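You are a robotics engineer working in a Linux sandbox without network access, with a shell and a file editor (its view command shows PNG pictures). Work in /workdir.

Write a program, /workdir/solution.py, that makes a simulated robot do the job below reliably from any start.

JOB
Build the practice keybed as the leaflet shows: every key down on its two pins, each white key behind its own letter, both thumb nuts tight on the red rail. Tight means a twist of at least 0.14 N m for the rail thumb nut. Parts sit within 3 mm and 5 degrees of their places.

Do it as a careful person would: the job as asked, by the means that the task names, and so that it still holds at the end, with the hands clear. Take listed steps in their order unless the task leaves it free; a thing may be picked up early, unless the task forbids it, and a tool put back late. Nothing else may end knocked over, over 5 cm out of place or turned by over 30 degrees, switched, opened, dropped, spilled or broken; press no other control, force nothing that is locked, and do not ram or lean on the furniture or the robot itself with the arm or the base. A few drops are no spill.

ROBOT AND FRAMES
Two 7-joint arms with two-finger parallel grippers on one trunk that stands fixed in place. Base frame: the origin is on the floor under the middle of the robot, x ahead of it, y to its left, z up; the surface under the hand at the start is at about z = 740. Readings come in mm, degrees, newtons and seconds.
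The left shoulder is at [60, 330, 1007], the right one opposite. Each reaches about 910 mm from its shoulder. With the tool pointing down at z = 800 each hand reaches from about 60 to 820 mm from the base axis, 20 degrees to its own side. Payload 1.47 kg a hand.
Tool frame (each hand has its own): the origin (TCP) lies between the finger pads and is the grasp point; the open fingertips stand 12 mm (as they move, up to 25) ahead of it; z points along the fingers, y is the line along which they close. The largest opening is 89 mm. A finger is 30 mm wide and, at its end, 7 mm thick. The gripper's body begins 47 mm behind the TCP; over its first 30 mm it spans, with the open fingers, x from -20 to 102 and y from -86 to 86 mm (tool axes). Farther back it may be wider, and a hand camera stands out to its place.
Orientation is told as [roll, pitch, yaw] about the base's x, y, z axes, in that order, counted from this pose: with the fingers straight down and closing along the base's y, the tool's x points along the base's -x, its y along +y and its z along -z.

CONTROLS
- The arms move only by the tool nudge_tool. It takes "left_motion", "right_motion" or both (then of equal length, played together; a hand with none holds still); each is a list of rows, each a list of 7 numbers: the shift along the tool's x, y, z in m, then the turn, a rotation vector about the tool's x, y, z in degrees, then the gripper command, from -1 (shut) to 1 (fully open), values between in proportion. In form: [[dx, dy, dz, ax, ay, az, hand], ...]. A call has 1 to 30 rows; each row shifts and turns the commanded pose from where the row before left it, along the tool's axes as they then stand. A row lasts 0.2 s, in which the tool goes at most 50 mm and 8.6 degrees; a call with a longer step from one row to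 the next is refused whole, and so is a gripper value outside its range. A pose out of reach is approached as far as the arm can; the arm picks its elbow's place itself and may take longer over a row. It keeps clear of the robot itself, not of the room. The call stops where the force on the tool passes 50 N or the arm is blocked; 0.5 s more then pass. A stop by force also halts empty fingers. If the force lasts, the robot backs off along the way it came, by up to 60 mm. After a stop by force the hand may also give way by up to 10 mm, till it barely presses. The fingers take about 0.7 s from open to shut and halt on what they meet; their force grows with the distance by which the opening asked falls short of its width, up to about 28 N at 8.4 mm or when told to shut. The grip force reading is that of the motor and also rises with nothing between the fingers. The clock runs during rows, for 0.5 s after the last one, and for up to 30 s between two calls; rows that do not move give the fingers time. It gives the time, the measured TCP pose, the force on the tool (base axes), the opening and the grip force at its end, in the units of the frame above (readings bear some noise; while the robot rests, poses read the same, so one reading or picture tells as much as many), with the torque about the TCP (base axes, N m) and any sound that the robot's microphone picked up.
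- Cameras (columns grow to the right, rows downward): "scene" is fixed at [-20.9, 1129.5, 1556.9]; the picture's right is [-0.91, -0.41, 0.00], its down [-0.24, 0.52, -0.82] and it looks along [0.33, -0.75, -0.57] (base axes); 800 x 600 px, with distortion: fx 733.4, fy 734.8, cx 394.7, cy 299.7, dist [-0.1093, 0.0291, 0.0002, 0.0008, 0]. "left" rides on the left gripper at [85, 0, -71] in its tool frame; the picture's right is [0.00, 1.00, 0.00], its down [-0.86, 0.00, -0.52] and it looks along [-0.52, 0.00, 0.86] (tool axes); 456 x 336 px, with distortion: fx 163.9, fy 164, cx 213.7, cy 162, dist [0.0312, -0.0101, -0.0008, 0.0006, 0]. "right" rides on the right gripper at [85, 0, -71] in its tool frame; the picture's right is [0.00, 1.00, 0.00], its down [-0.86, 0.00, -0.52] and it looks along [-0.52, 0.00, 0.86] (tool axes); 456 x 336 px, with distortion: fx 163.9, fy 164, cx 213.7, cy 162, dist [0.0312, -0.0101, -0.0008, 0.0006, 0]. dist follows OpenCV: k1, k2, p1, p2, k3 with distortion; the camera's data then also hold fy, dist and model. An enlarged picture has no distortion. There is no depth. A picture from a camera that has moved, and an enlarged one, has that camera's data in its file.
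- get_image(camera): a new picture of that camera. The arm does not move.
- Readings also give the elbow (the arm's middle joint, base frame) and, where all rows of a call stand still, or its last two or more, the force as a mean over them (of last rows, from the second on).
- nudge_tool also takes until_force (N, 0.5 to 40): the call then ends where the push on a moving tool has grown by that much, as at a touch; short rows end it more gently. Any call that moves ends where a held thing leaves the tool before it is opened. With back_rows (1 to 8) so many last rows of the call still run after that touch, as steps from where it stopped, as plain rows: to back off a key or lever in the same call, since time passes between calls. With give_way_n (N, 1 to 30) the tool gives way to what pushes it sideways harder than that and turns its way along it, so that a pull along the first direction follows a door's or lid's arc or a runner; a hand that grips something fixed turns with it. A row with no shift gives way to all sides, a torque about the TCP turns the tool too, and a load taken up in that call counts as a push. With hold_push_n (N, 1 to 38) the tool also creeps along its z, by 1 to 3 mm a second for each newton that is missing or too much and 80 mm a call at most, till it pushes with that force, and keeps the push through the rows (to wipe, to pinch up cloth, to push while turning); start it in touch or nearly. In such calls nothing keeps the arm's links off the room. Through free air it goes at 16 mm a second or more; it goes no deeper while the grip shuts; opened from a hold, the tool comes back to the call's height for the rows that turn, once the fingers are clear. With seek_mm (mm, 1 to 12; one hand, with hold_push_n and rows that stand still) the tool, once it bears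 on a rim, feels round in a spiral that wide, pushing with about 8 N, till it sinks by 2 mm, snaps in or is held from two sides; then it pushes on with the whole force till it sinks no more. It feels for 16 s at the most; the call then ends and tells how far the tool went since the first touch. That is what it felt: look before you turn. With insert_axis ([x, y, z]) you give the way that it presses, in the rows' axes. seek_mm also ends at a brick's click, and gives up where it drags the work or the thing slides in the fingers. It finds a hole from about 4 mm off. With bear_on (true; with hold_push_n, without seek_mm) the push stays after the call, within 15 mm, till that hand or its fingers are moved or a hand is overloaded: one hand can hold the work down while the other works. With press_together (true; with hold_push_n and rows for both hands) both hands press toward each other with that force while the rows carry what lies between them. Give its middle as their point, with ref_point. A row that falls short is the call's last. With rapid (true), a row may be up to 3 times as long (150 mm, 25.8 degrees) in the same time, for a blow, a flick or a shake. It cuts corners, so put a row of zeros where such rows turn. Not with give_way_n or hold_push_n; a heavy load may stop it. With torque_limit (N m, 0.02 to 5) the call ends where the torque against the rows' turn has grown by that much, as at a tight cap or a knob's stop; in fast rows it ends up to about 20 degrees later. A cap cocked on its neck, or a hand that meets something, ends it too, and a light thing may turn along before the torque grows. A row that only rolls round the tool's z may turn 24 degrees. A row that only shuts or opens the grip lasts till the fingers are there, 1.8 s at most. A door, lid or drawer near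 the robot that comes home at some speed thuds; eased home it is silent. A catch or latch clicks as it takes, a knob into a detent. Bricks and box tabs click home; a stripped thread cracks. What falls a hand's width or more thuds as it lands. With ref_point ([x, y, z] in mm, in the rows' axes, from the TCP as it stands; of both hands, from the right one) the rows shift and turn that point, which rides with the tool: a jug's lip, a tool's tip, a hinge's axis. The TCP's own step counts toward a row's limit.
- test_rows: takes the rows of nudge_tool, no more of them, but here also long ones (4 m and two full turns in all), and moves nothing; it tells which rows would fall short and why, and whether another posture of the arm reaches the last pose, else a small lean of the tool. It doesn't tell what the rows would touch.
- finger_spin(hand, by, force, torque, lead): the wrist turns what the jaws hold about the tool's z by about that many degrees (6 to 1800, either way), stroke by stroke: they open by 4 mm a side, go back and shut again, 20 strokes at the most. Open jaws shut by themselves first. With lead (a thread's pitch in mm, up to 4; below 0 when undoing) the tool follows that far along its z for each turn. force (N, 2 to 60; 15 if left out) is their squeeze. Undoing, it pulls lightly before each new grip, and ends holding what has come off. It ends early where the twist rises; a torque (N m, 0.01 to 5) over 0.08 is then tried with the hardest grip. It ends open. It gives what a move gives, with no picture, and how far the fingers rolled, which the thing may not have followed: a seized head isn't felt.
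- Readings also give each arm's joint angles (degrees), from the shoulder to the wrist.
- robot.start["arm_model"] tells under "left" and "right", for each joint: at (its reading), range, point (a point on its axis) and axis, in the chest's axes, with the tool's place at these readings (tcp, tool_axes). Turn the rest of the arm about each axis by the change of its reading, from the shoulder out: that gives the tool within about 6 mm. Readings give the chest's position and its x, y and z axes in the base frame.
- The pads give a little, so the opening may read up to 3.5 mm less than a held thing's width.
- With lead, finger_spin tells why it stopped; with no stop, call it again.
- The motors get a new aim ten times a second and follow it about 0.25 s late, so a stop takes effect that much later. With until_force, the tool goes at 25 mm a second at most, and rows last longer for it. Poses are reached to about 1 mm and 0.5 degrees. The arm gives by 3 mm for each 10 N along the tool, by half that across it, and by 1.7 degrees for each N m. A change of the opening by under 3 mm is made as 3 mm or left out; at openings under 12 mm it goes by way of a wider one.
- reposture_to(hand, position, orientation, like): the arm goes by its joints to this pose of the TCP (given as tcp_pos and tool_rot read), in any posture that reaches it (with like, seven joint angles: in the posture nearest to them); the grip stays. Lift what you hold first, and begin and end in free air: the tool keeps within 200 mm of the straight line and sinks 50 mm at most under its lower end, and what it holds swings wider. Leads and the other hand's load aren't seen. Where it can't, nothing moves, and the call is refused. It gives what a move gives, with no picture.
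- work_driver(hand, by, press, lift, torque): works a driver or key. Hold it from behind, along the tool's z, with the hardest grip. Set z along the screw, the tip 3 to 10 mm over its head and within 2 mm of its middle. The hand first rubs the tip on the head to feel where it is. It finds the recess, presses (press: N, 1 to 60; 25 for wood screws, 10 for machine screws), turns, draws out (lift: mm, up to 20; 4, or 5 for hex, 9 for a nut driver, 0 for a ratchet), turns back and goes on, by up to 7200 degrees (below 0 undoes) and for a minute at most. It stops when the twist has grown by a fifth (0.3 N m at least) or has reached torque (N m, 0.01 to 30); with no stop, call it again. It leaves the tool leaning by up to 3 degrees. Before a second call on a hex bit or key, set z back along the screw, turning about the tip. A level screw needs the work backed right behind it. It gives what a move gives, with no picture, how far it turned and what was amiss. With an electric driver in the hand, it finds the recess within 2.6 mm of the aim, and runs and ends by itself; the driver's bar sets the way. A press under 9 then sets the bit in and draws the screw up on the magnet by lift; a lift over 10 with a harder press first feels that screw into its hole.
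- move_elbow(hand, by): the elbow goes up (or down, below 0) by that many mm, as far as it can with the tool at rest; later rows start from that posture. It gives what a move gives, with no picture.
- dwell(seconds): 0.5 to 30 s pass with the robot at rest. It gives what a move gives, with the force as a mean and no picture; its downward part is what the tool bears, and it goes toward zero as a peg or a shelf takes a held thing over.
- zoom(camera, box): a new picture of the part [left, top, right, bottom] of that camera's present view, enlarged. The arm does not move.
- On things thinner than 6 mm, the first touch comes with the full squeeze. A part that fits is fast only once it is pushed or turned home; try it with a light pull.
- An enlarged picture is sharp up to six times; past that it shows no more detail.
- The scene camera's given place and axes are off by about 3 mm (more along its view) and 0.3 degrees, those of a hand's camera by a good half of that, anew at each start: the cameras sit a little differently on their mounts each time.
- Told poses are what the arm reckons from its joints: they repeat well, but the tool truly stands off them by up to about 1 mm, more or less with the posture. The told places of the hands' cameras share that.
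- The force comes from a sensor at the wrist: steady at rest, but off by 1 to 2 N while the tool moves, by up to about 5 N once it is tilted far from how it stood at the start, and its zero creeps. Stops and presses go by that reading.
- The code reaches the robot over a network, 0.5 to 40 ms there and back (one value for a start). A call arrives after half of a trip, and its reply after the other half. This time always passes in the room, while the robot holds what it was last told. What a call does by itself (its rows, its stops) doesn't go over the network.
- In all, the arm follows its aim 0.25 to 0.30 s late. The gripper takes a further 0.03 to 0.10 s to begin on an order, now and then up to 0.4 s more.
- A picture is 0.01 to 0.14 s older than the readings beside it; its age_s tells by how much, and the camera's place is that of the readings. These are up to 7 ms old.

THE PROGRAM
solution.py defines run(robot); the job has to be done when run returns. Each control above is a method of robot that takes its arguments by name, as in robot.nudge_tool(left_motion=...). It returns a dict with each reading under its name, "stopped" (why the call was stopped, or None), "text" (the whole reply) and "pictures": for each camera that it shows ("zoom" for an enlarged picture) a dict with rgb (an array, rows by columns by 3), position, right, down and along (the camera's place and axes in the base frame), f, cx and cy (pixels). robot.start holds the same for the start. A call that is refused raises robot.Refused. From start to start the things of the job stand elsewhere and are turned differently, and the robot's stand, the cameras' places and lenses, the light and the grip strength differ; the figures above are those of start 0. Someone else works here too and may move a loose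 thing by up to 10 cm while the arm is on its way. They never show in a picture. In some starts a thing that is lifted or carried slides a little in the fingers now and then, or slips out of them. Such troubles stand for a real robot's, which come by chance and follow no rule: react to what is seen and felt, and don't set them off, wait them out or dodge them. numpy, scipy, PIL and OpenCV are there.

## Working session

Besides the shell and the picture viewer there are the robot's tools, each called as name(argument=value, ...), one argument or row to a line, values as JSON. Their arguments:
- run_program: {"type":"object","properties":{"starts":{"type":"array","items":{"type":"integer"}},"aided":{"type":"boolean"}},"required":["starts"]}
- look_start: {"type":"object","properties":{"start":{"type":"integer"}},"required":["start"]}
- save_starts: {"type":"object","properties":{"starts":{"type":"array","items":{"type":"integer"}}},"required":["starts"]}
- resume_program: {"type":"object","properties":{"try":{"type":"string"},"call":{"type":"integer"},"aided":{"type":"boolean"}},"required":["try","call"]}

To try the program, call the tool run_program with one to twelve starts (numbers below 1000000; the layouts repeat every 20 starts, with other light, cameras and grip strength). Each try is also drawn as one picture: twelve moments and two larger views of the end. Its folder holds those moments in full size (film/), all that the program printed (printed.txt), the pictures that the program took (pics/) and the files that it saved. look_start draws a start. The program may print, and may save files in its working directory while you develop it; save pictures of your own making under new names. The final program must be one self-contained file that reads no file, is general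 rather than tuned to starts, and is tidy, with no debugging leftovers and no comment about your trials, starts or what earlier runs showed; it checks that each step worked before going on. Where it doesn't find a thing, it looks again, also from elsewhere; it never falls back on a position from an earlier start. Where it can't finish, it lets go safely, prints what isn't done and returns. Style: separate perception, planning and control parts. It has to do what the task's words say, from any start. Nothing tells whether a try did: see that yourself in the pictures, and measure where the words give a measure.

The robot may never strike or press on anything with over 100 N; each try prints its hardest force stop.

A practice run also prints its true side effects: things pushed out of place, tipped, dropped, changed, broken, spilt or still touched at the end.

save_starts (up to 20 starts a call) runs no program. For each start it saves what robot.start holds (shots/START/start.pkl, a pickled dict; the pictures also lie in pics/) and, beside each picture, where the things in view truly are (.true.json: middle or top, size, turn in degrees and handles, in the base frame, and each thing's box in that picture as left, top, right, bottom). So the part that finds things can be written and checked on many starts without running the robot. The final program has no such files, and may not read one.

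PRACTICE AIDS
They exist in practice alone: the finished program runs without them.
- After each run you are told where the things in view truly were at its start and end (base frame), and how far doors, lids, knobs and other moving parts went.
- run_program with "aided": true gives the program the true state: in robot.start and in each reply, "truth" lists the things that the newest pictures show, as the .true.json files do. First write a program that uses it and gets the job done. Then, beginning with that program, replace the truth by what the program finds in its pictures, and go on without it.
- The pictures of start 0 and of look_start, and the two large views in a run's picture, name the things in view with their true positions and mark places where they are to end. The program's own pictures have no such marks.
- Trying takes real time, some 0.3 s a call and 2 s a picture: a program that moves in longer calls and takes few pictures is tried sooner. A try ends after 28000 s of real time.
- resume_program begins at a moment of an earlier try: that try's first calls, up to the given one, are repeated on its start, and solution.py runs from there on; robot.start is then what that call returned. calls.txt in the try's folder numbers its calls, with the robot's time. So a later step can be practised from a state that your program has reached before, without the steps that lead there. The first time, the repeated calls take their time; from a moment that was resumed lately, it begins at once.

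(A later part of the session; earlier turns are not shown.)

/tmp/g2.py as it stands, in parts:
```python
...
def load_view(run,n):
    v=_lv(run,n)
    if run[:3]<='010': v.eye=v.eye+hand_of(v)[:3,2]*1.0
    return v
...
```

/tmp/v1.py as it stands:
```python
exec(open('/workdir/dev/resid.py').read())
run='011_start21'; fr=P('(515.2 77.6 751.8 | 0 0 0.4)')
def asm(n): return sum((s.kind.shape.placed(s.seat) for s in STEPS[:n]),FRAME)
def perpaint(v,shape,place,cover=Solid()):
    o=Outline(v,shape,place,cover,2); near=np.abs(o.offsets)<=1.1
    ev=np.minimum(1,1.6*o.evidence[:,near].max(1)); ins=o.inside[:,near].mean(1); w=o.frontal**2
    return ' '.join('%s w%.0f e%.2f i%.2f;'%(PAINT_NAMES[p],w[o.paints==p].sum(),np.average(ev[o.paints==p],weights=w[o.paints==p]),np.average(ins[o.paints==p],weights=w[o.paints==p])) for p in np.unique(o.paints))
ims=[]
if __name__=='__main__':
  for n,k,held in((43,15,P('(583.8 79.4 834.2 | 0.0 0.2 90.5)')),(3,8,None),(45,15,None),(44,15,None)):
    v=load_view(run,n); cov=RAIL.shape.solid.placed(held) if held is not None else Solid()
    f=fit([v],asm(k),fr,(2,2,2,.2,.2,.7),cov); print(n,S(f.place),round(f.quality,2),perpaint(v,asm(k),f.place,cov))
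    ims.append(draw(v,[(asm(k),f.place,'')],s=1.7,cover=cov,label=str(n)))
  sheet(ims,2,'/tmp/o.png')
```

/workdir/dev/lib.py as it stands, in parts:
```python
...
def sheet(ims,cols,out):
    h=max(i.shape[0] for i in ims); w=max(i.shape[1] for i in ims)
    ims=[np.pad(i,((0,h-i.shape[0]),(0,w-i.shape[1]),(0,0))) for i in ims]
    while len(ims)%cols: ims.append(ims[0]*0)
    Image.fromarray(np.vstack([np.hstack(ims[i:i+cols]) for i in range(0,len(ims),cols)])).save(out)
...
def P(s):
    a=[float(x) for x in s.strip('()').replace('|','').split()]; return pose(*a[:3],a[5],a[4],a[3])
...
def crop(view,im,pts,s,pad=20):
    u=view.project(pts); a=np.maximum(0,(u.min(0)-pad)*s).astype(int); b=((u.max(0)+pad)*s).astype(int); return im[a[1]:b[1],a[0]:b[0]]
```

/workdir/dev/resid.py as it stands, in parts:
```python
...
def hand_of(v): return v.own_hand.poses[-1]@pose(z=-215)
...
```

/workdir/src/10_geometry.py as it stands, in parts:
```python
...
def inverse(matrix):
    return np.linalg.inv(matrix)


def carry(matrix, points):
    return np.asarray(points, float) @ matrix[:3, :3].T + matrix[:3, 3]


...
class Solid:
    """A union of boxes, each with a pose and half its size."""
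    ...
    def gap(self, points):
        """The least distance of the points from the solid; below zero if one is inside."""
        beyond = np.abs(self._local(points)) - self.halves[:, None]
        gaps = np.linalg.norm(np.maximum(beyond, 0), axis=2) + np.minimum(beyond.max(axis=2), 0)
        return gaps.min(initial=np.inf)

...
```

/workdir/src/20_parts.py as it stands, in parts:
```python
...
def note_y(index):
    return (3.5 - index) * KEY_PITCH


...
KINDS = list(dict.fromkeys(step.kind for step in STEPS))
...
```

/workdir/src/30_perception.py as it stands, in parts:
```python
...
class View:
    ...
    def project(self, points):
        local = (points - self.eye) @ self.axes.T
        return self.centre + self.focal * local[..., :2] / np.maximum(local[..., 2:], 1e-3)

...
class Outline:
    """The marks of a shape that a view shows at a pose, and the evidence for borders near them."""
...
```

```bash
cd /workdir && cat > /tmp/v5.py <<'E'
exec(open('/tmp/v1.py').read().split("ims=[]")[0])
v=load_view('014_start4',6); pl=P('(314.3 -168.1 751.7 | 0 0 0)'); k=KINDS[1]
o=Outline(v,k.shape,pl,Solid(),2); print(o.count,o.shown); print(v.eye, hand_of(v), inverse(hand_of(v))@np.r_[v.eye,1], v.own_hand.gap(v.eye[None]))
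for r,n in(('014_start4',5),('014_start5',6),('014_start5',5),('010_start21',5),('010_start21',6)):
    v=load_view(r,n); print(inverse(hand_of(v))@np.r_[v.eye,1])
E
python3 /tmp/v5.py
```

```text
0 1.0
[ 285.71 -107.91 1154.  ] [[   1.     0.    -0.   371.1]
 [   0.     1.     0.  -108.1]
 [   0.     0.     1.  1080.9]
 [   0.     0.     0.     1. ]] [-85.26   0.19  73.25   1.  ] -0.25219252398987635
[-83.33   1.71  68.56   1.  ]
[-83.47   0.7   69.49   1.  ]
[-83.87   0.05  68.74   1.  ]
[-83.88  -0.11  66.86   1.  ]
[-82.21  -0.13  68.63   1.  ]
```

```bash
cd /workdir && cat > /tmp/v6.py <<'E'
exec(open('/workdir/dev/resid.py').read())
ims=[]
for run,n,fr in(('014_start4',10,'(419.9 172.1 751.9 | 0 -0.1 -0.9)'),):
    v=load_view(run,n); fr=P(fr); s=5
    im=cv2.resize(v.rgb.astype(np.uint8),None,fx=s,fy=s,interpolation=cv2.INTER_CUBIC)
    pins=[(-39.5,note_y(i),23) for i in (1,2,3)]+[(2.5,y,23) for y in (44.7,3.4)]+[(-47.5,108.5,17),(68.5,108.5,17),(68.5,44.7,23),(68.5,note_y(1),23)]
    for x,y,z0 in pins:
        for z in (z0,30,35,40,48,73):
            if z>40 and x<60 or z>48 and y<100: continue
            u=(v.project(carry(fr,[x,y,z]))+.5)*s; cv2.circle(im,tuple(u.astype(int)),2,(0,255,0),-1); cv2.putText(im,str(z),(int(u[0])+14,int(u[1])+4),0,.4,(0,255,255),1,cv2.LINE_AA)
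    ims.append(crop(v,im,carry(fr,[(-55,115,17),(-55,20,17),(70,115,75),(70,0,48)]),s,pad=8))
sheet(ims,1,'/tmp/o.png')
E
python3 /tmp/v6.py
```

```text
(no output)
```

View /tmp/o.png

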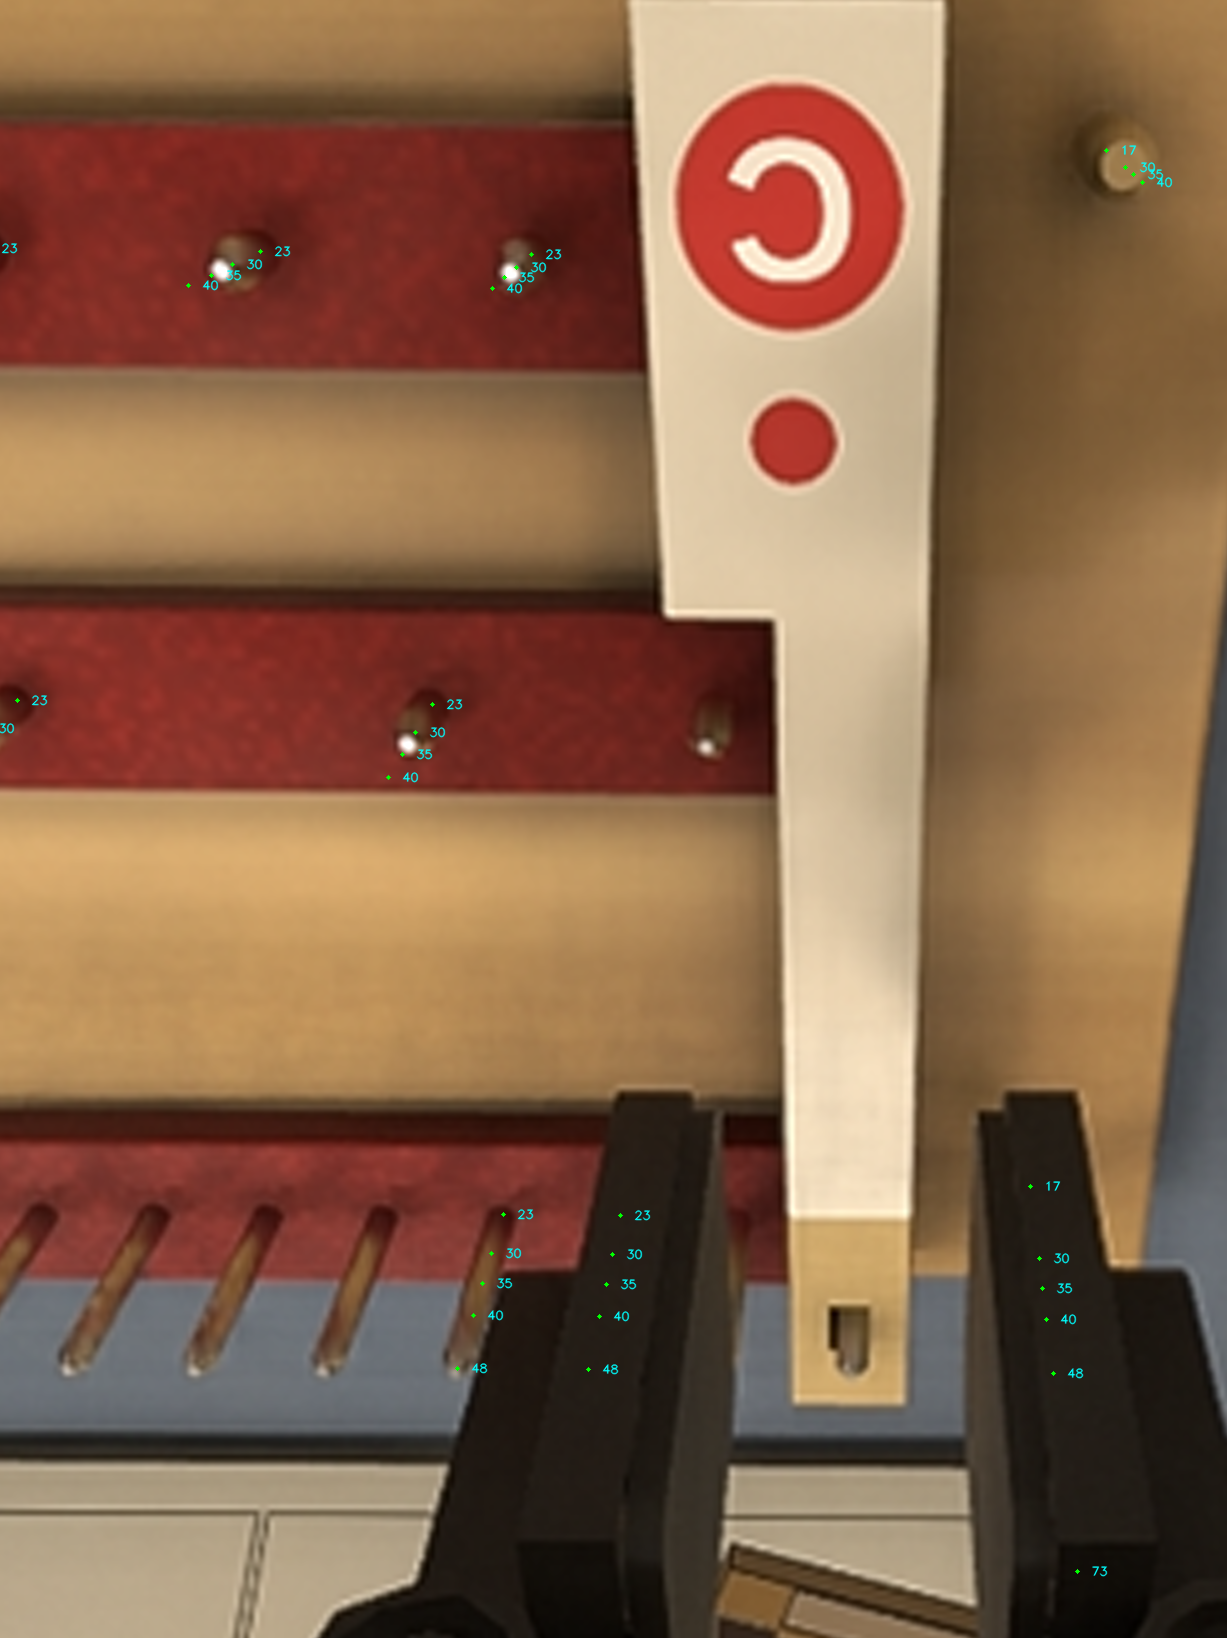

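```bash
cd /workdir && ls && wc -l src/* dev/* && cat dev/mk.sh && cat src/10_geometry.py src/20_parts.py
```

```text
dev
log.txt
pics
runs
shots
solution.py
src
start0
  124 src/10_geometry.py
  300 src/20_parts.py
  539 src/30_perception.py
  219 src/40_planning.py
  112 src/50_control.py
  352 src/60_job.py
   79 dev/ba.py
   45 dev/base.py
   37 dev/colstat.py
   57 dev/debug.py
   23 dev/e1.py
   14 dev/e2.py
   36 dev/gather.py
   20 dev/geo.py
   32 dev/lib.py
    6 dev/mk.sh
   15 dev/mont.py
   26 dev/resid.py
   16 dev/x_nut.py
    9 dev/x_nut2.py
 2061 total
#!/bin/bash
# mk.sh [DONE [STOP [extra]]] : development build;  mk.sh final : the plain program
cd /workdir
if [ "$1" = final ]; then cat src/[1-6]*.py > solution.py; else
( cat src/[1-6]*.py; echo "DONE, STOP = ${1:-0}, ${2:-99}"; cat dev/debug.py; [ -n "$3" ] && cat "$3" ) > solution.py; fi
python3 -c "import sys; sys.dont_write_bytecode=True; import solution"
"""Builds the practice keybed: white keys, sharps, cheek blocks, red rail and thumb nuts.

Lengths are in mm and angles in degrees. Poses are 4x4 matrices. A part's own axes have x along
its length (toward the rear of the keybed), z up and the origin in the middle of its underside.
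A hand's axes have the origin at the TCP, z back along the fingers and the camera on the -x side.
"""
from dataclasses import dataclass
from itertools import chain, pairwise, product

import cv2
import numpy as np
from scipy.ndimage import maximum_filter1d
from scipy.spatial.transform import Rotation


# ======================================================================================
# Geometry
# ======================================================================================

def pose(x=0.0, y=0.0, z=0.0, yaw=0.0, pitch=0.0, roll=0.0):
    matrix = np.eye(4)
    matrix[:3, :3] = Rotation.from_euler("xyz", [roll, pitch, yaw], degrees=True).as_matrix()
    matrix[:3, 3] = x, y, z
    return matrix


def inverse(matrix):
    return np.linalg.inv(matrix)


def carry(matrix, points):
    return np.asarray(points, float) @ matrix[:3, :3].T + matrix[:3, 3]


def shifted(matrix, x=0.0, y=0.0, z=0.0):
    """The same pose, moved along the base's axes."""
    return pose(x, y, z) @ matrix


def at_height(matrix, z):
    return shifted(matrix, z=z - matrix[2, 3])


def heading(matrix):
    return np.degrees(np.arctan2(matrix[1, 0], matrix[0, 0]))


def tilt(matrix):
    return np.degrees(np.arccos(np.clip(matrix[2, 2], -1, 1)))


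def levelled(matrix):
    return pose(*matrix[:3, 3], yaw=heading(matrix))


def twist_pose(twist):
    """The pose for a shift and a rotation vector."""
    matrix = np.eye(4)
    matrix[:3, :3] = Rotation.from_rotvec(twist[3:], degrees=True).as_matrix()
    matrix[:3, 3] = twist[:3]
    return matrix


def twist_between(first, second):
    """The shift and rotation vector, in the first pose's axes, that lead to the second."""
    step = inverse(first) @ second
    return np.r_[step[:3, 3], Rotation.from_matrix(step[:3, :3]).as_rotvec(degrees=True)]


def distance(first, second):
    return np.linalg.norm(first[:3, 3] - second[:3, 3])


def angle(first, second):
    return np.linalg.norm(twist_between(first, second)[3:])


def unit(vectors):
    return vectors / np.maximum(np.linalg.norm(vectors, axis=-1, keepdims=True), 1e-9)


class Solid:
    """A union of boxes, each with a pose and half its size."""

    def __init__(self, poses=(), halves=()):
        self.poses = np.reshape(poses, (-1, 4, 4))
        self.halves = np.reshape(halves, (-1, 3))

    @classmethod
    def box(cls, x, y, z):
        bounds = np.array([x, y, z], float)
        return cls([pose(*bounds.mean(axis=1))], [np.ptp(bounds, axis=1) / 2])

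    def __add__(self, other):
        return Solid(np.r_[self.poses, other.poses], np.r_[self.halves, other.halves])

    def placed(self, matrix):
        return Solid(matrix @ self.poses, self.halves)

    def _local(self, points):
        return (points[None] - self.poses[:, None, :3, 3]) @ self.poses[:, :3, :3]

    def points(self, step=np.inf):
        """The boxes' corners, and points that fill them this far apart."""
        grids = [list(product(*(np.linspace(-h, h, int(2 * h / step) + 2) for h in half)))
                 for half in self.halves]
        return np.vstack([carry(matrix, grid) for matrix, grid in zip(self.poses, grids)])

    def gap(self, points):
        """The least distance of the points from the solid; below zero if one is inside."""
        beyond = np.abs(self._local(points)) - self.halves[:, None]
        gaps = np.linalg.norm(np.maximum(beyond, 0), axis=2) + np.minimum(beyond.max(axis=2), 0)
        return gaps.min(initial=np.inf)

    def hides(self, eye, points):
        """Which of the points cannot be seen from the eye."""
        start = self._local(eye[None])
        ray = self._local(points) - start + 1e-9
        half = self.halves[:, None] - 0.2
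        near, far = (-half - start) / ray, (half - start) / ray
        enter, leave = np.minimum(near, far).max(axis=2), np.maximum(near, far).min(axis=2)
        return ((enter < leave) & (enter < 1) & (leave > 0)).any(axis=0)


# ======================================================================================
# The things: their shapes, and their seats as the leaflet shows them
# ======================================================================================

# Paints: a stretch of chroma (log red/green, log green/blue), its width, and log lightness.
PAINTS = {
    "ivory": ((0.02, 0.04), (0.08, 0.21), 0.075, (4.55, 9.0)),
    "wood": ((0.12, 0.32), (0.25, 0.60), 0.07, (3.5, 9.0)),
    "black": ((0.04, 0.10), (0.11, 0.22), 0.07, (0.0, 4.85)),
    "brown": ((0.24, 0.24), (0.42, 0.45), 0.06, (0.0, 4.95)),
    "brass": ((0.10, 0.60), (0.35, 1.40), 0.17, (3.9, 9.0)),
    "red": ((0.62, 0.16), (1.20, 0.28), 0.16, (0.0, 9.0)),
    "orange": ((0.38, 0.55), (0.62, 0.95), 0.12, (4.0, 9.0)),
    "yellow": ((0.13, 0.75), (0.20, 1.45), 0.13, (4.0, 9.0)),
    "green": ((-0.22, 0.45), (-0.65, 0.78), 0.15, (0.0, 9.0)),
    "teal": ((-0.38, 0.14), (-1.00, 0.16), 0.15, (0.0, 9.0)),
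    "blue": ((-0.07, -0.24), (-0.35, -0.75), 0.14, (0.0, 9.0)),
    "purple": ((0.32, -0.22), (0.68, -0.60), 0.15, (0.0, 9.0)),
    "rubber": ((0.00, 0.00), (0.01, 0.01), 0.40, (0.0, 3.9)),
}
PAINT_NAMES = [*PAINTS, "hole"]
MAT_CHROMA = np.array([-0.05, 0.0])


class Shape:
    """Marks along the borders of a thing's faces, and the solid that it fills.

    A mark holds its point, the border's direction, the face's normal and the way across the face.
    """

    def __init__(self, marks=(), paints=(), solid=None):
        self.marks = np.reshape(marks, (-1, 4, 3))
        self.paints = np.array(paints, int)
        self.solid = solid or Solid()

    def __add__(self, other):
        return Shape(np.r_[self.marks, other.marks], np.r_[self.paints, other.paints],
                     self.solid + other.solid)

    def without(self, x, z=None):
        """The shape without the marks of the borders that run across it at this place."""
        point = self.marks[:, 0]
        kept = ~np.isclose(point[:, 0], x)
        if z is not None:
            kept |= ~np.isclose(point[:, 2], z)
        return Shape(self.marks[kept], self.paints[kept], self.solid)

    def placed(self, matrix):
        marks = self.marks @ matrix[:3, :3].T
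        marks[:, 0] += matrix[:3, 3]
        return Shape(marks, self.paints, self.solid.placed(matrix))


def face(corners, paint):
    """A flat face; its corners run anticlockwise as seen from outside."""
    starts = np.array(corners, float)
    sides = np.roll(starts, -1, axis=0) - starts
    normal = unit(np.cross(starts, sides).sum(axis=0))
    marks = []
    for start, side in zip(starts, sides):
        length = np.linalg.norm(side)
        if length < 1.5:
            continue
        along = side / length
        inward = np.cross(normal, along)
        count = int(2.4 * np.sqrt(length))
        for point in start + np.outer(np.linspace(0, 1, count + 2)[1:-1], side):
            share = (point - starts) @ along / (sides @ along + 1e-9)
            across = (starts + share[:, None] * sides - point) @ inward
            depth = across[(share >= 0) & (share <= 1) & (across > 0.1)].min()
            marks.append([point, along, normal, inward * depth])
    return Shape(marks, [PAINT_NAMES.index(paint)] * len(marks))


def disc(centre, radius, paint, band=None, facing=1):
    """A round face that looks up or down; its paint reaches in from the rim by the band."""
    turns = np.linspace(0, 2 * np.pi, max(12, int(radius * 2.5)), endpoint=False)
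    outward = np.c_[np.cos(turns), np.sin(turns), 0 * turns]
    normal = np.tile([0.0, 0.0, facing], (len(turns), 1))
    marks = [centre + radius * outward, np.cross(normal, outward), normal,
             -outward * (band or 2 * radius)]
    return Shape(np.stack(marks, axis=1), [PAINT_NAMES.index(paint)] * len(turns))


def rectangle(x, y):
    return [(x[0], y[0]), (x[1], y[0]), (x[1], y[1]), (x[0], y[1])]


def lid(outline, z, paint):
    return face([(*corner, z) for corner in outline], paint)


def walls(outline, z, paint):
    ends = zip(outline, outline[1:] + outline[:1])
    return sum((face([(*a, z[0]), (*b, z[0]), (*b, z[1]), (*a, z[1])], paint)
                for a, b in ends if np.hypot(a[0] - b[0], a[1] - b[1]) > 1.5), Shape())


def filled(x, y, z):
    return Shape(solid=Solid.box(x, y, z))


def cuboid(x, y, z, paint):
    outline = rectangle(x, y)
    return (lid(outline, z[1], paint) + walls(outline, z, paint) + lid(outline[::-1], z[0], paint)
            + filled(x, y, z))


def pin_slot(x, y):
    outline = rectangle((x - 3.3, x + 3.3), (y - 2.15, y + 2.15))
    return lid(outline, KEY_HEIGHT, "hole") + lid(outline[::-1], 0, "hole")


def bores(spacing, radius, height):
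    return sum((disc((x, 0, z), radius, "hole", facing=1 if z else -1)
                for x in (-spacing, spacing) for z in (0, height)), Shape())


KEY_PITCH, KEY_GAP, KEY_HEIGHT = 23.5, 1.2, 18.0
BOARD_TOP, FELT_TOP, KEY_SEAT, REAR_PIN_TOP, STUD_TOP = 17.0, 23.0, 24.0, 48.0, 73.0
STUD_X, STUD_Y = 68.5, 108.5
BLOCK_HEIGHT, RAIL_HEIGHT, NUT_HEIGHT = 34.0, 12.0, 14.0
THREAD_PITCH, THREAD_LENGTH = 1.0, 6.0
NOTES = [("low C", "red"), ("D", "orange"), ("E", "yellow"), ("F", "green"),
         ("G", "teal"), ("A", "blue"), ("B", "purple"), ("high C", "red")]
# The thirteen tails: five share the width of C to E, seven that of F to B, and high C has its own.
TAIL_BORDERS = KEY_PITCH * np.r_[np.linspace(4, 1, 6), np.linspace(1, -3, 8)[1:], -4]
WHITE_TAILS, SHARP_TAILS = (0, 2, 4, 5, 7, 9, 11, 12), (1, 3, 6, 8, 10)


def note_y(index):
    return (3.5 - index) * KEY_PITCH


def tail_span(index):
    return TAIL_BORDERS[index + 1] + KEY_GAP / 2, TAIL_BORDERS[index] - KEY_GAP / 2


def white_key_shape(tail, colour):
    head, (right, left), z = (KEY_PITCH - KEY_GAP) / 2, tail, (0, KEY_HEIGHT)

    def outline(end):
        return [(-70, -head), (-24, -head), (-24, right), (end, right),
                (end, left), (-24, left), (-24, head), (-70, head)]

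    front = face([(-70, head, 0), (-70, -head, 0), (-70, -head, z[1]), (-70, head, z[1])], "ivory")
    return (lid(outline(42), z[1], "ivory") + lid(rectangle((42, 70), tail), z[1], "wood")
            + front + walls(outline(70), z, "wood").without(-70)
            + lid(outline(70)[::-1], 0, "wood") + pin_slot(58, np.mean(tail))
            + disc((-56, 0, z[1]), 8.5, colour, band=4) + disc((-39, 0, z[1]), 3.45, colour)
            + filled((-70, -24), (-head, head), z) + filled((-25, 70), tail, z))


def sharp_shape():
    width, z, top = (-6.1, 6.1), (0, KEY_HEIGHT), 28.7
    base = rectangle((-46, 46), width)
    foot = [(*corner, z[1]) for corner in rectangle((-45, 18), (-5.9, 5.9))]
    crown = [(*corner, top) for corner in rectangle((-41.3, 17.8), (-5.7, 5.7))]
    cap = sum((face([foot[i - 1], foot[i], crown[i], crown[i - 1]], "black") for i in range(4)),
              face(crown, "black"))
    return (cap.without(-41.3) + walls(base, z, "wood").without(-46, z[1])
            + lid(rectangle((18, 46), width), z[1], "wood")
            + lid(base[::-1], 0, "wood") + pin_slot(34.1, 0)
            + filled((-46, 46), width, z) + filled((-41.3, 17.8), (-5.7, 5.7), (17, top)))


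def nut_shape():
    core = Solid.box((-10.8, 10.8), (-4.4, 4.4), (0, NUT_HEIGHT))
    return (disc((0, 0, NUT_HEIGHT), 11.7, "brass", band=8) + disc((0, 0, NUT_HEIGHT), 3.35, "hole")
            + Shape(solid=sum((core.placed(pose(yaw=45 * i)) for i in range(4)), Solid())))


def frame_shape():
    board = rectangle((-83.3, 83.3), (-123.4, 123.4))
    shape = lid(board, BOARD_TOP, "wood") + filled((-84, 84), (-124, 124), (0, BOARD_TOP))
    shape += lid(rectangle((-82, -62), (-94, 94)), BOARD_TOP + 0.4, "ivory")
    for index, (_, colour) in enumerate(NOTES):
        shape += disc((-72, note_y(index), BOARD_TOP + 0.4), 8.55, colour, band=4)
    for x, half in ((-39.5, 9.8), (2.6, 9.7), (STUD_X, 10.2)):
        span = (x - half, x + half), (-93.8, 93.8)
        shape += lid(rectangle(*span), FELT_TOP, "red") + filled(*span, (0, FELT_TOP))
    for y in (-STUD_Y, STUD_Y):
        shape += filled((STUD_X - 3, STUD_X + 3), (y - 3, y + 3), (0, STUD_TOP))
    return shape


def leaflet_shape():
    sheet = face([(0, 210, 0), (0, -210, 0), (0, -210, 297), (0, 210, 297)], "ivory")
    return (sheet + filled((0, 30), (-210, 210), (0, 297))).placed(pose(z=2, pitch=27))


@dataclass(eq=False)
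class Hold:
    """A grip on a part."""
    place: np.ndarray    # the hand's pose in the part's axes
    width: float         # between the fingers


@dataclass(eq=False)
class Kind:
    """A kind of part, and where the fingers hold it to seat it."""
    name: str
    shape: Shape
    grip_x: float
    depth: float         # how far the fingertips reach down from the top
    period: float = 360  # the turn after which it looks the same; below 360, also upside down
    count: int = 1

    def __post_init__(self):
        self.points = self.shape.solid.points(step=5)
        self.length = np.ptp(self.points[:, 0])

    def resting(self, roll):
        """Its pose when it lies at this roll, on and about the origin."""
        _, y, z = carry(pose(roll=roll), self.points).T
        return pose(0, -(y.max() + y.min()) / 2, -z.min(), roll=roll)

    def hold(self, roll=0, x=None, yaw=0):
        """A grip from above while it lies at this roll."""
        x, rest = self.grip_x if x is None else x, self.resting(roll)
        points = carry(rest, self.points)
        _, y, z = points[np.abs(points[:, 0] - x) < FINGER_BREADTH / 2].T
        y = y[z > z.max() - self.depth]
        hand = pose(x, (y.max() + y.min()) / 2, z.max() - self.depth + FINGERTIP, yaw=yaw)
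        return Hold(inverse(rest) @ hand, np.ptp(y))

    def alike(self, place):
        """The poses that cannot be told from this one."""
        return [place @ pose(yaw=yaw) for yaw in range(0, 360, max(self.period, 45))]


@dataclass(eq=False)
class Step:
    """One part of the build, with its seat in the frame's axes."""
    name: str
    kind: Kind
    seat: np.ndarray
    lead: float          # how far above the seat the part meets its first pin or stud
    drop: float = 0.0    # how far above it the lowering ends: on the next key, or on the thread
    slack: float = 6.5   # by how much the lowering may fall short with the part over all its pins


SHARP = Kind("sharp", sharp_shape(), -8, 9.5, count=5)
BLOCK = Kind("cheek block", cuboid((-69.7, 69.7), (-12.8, 12.8), (0, BLOCK_HEIGHT), "brown")
             + bores(58, 3.9, BLOCK_HEIGHT), 10, 8.0, period=180, count=2)
RAIL = Kind("rail", cuboid((-120.8, 120.8), (-10.0, 10.0), (0, RAIL_HEIGHT), "red")
            + bores(STUD_Y, 3.6, RAIL_HEIGHT), -20, 8.0, period=180)
NUT = Kind("thumb nut", nut_shape(), 0, 10.0, period=15, count=2)
FRAME, LEAFLET = frame_shape(), leaflet_shape()


def build_steps():
    steps = []
    for index, ((note, colour), slot) in enumerate(zip(NOTES, WHITE_TAILS)):
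        tail = np.array(tail_span(slot)) - note_y(index)
        abuts = slot - 1 in WHITE_TAILS
        kind = Kind(f"{note} key", white_key_shape(tail, colour), 10, 7.0 if abuts else 9.0)
        steps.append(Step(kind.name, kind, pose(10.5, note_y(index), KEY_SEAT),
                          REAR_PIN_TOP - KEY_SEAT, *((kind.depth, 3.2) if abuts else ())))
    for note, slot in zip("CDFGA", SHARP_TAILS):
        steps.append(Step(f"{note} sharp", SHARP, pose(34.5, np.mean(tail_span(slot)), KEY_SEAT),
                          REAR_PIN_TOP - KEY_SEAT))
    sides = (("left", STUD_Y), ("right", -STUD_Y))
    rail_z, nut_z = BOARD_TOP + BLOCK_HEIGHT, BOARD_TOP + BLOCK_HEIGHT + RAIL_HEIGHT
    steps += [Step(f"{side} cheek block", BLOCK, pose(10.5, y, BOARD_TOP), STUD_TOP - BOARD_TOP)
              for side, y in sides]
    steps.append(Step("rail", RAIL, pose(STUD_X, 0, rail_z, yaw=90), STUD_TOP - rail_z))
    steps += [Step(f"{side} thumb nut", NUT, pose(STUD_X, y, nut_z), STUD_TOP - nut_z,
                   THREAD_LENGTH - 1, 4.0) for side, y in sides]
    return steps


STEPS = build_steps()
KINDS = list(dict.fromkeys(step.kind for step in STEPS))
FINGERTIP, FINGER_BREADTH, FULL_OPENING = 25.0, 31.0, 88.8


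def open_fingers_shape():
    """The pads and the near flanks of the fully open fingers, in the hand's axes."""
    x, y = FINGER_BREADTH / 2, FULL_OPENING / 2
    left = (face([(-x, y, -11), (x, y, -11), (x, y, 23), (-x, y, 23)], "rubber")
            + face([(-x, y + 6.6, -9.5), (-x, y, -9.5), (-x, y, 1), (-x, y + 6.6, 1)], "rubber"))
    mirrored = left.marks * (1, -1, 1) * np.array([[1], [-1], [1], [1]])
    return left + Shape(mirrored, left.paints)


def hand_solid(opening):
    """The fingers, their links, the gripper's body and the camera, in the hand's axes."""
    inner = opening / 2
    finger = (Solid.box((-16, 16), (inner, inner + 7), (-FINGERTIP, 16))
              + Solid.box((-16, 16), (inner + 7, inner + 13.5), (-16, 16))
              + Solid.box((-18, 18), (inner + 2, inner + 22), (14, 32))
              + Solid.box((-18, 18), (inner + 4, 52 + 0.75 * inner), (32, 50)))
    return (finger + finger.placed(pose(yaw=180))
            + Solid.box((-27, 27), (-52, 52), (47, 150))
            + Solid.box((27, 56), (-25, 25), (82, 120))
            + Solid.box((-112, -27), (-25, 25), (73, 110))
            + Solid.box((-50, 50), (-50, 50), (150, 280)))
```

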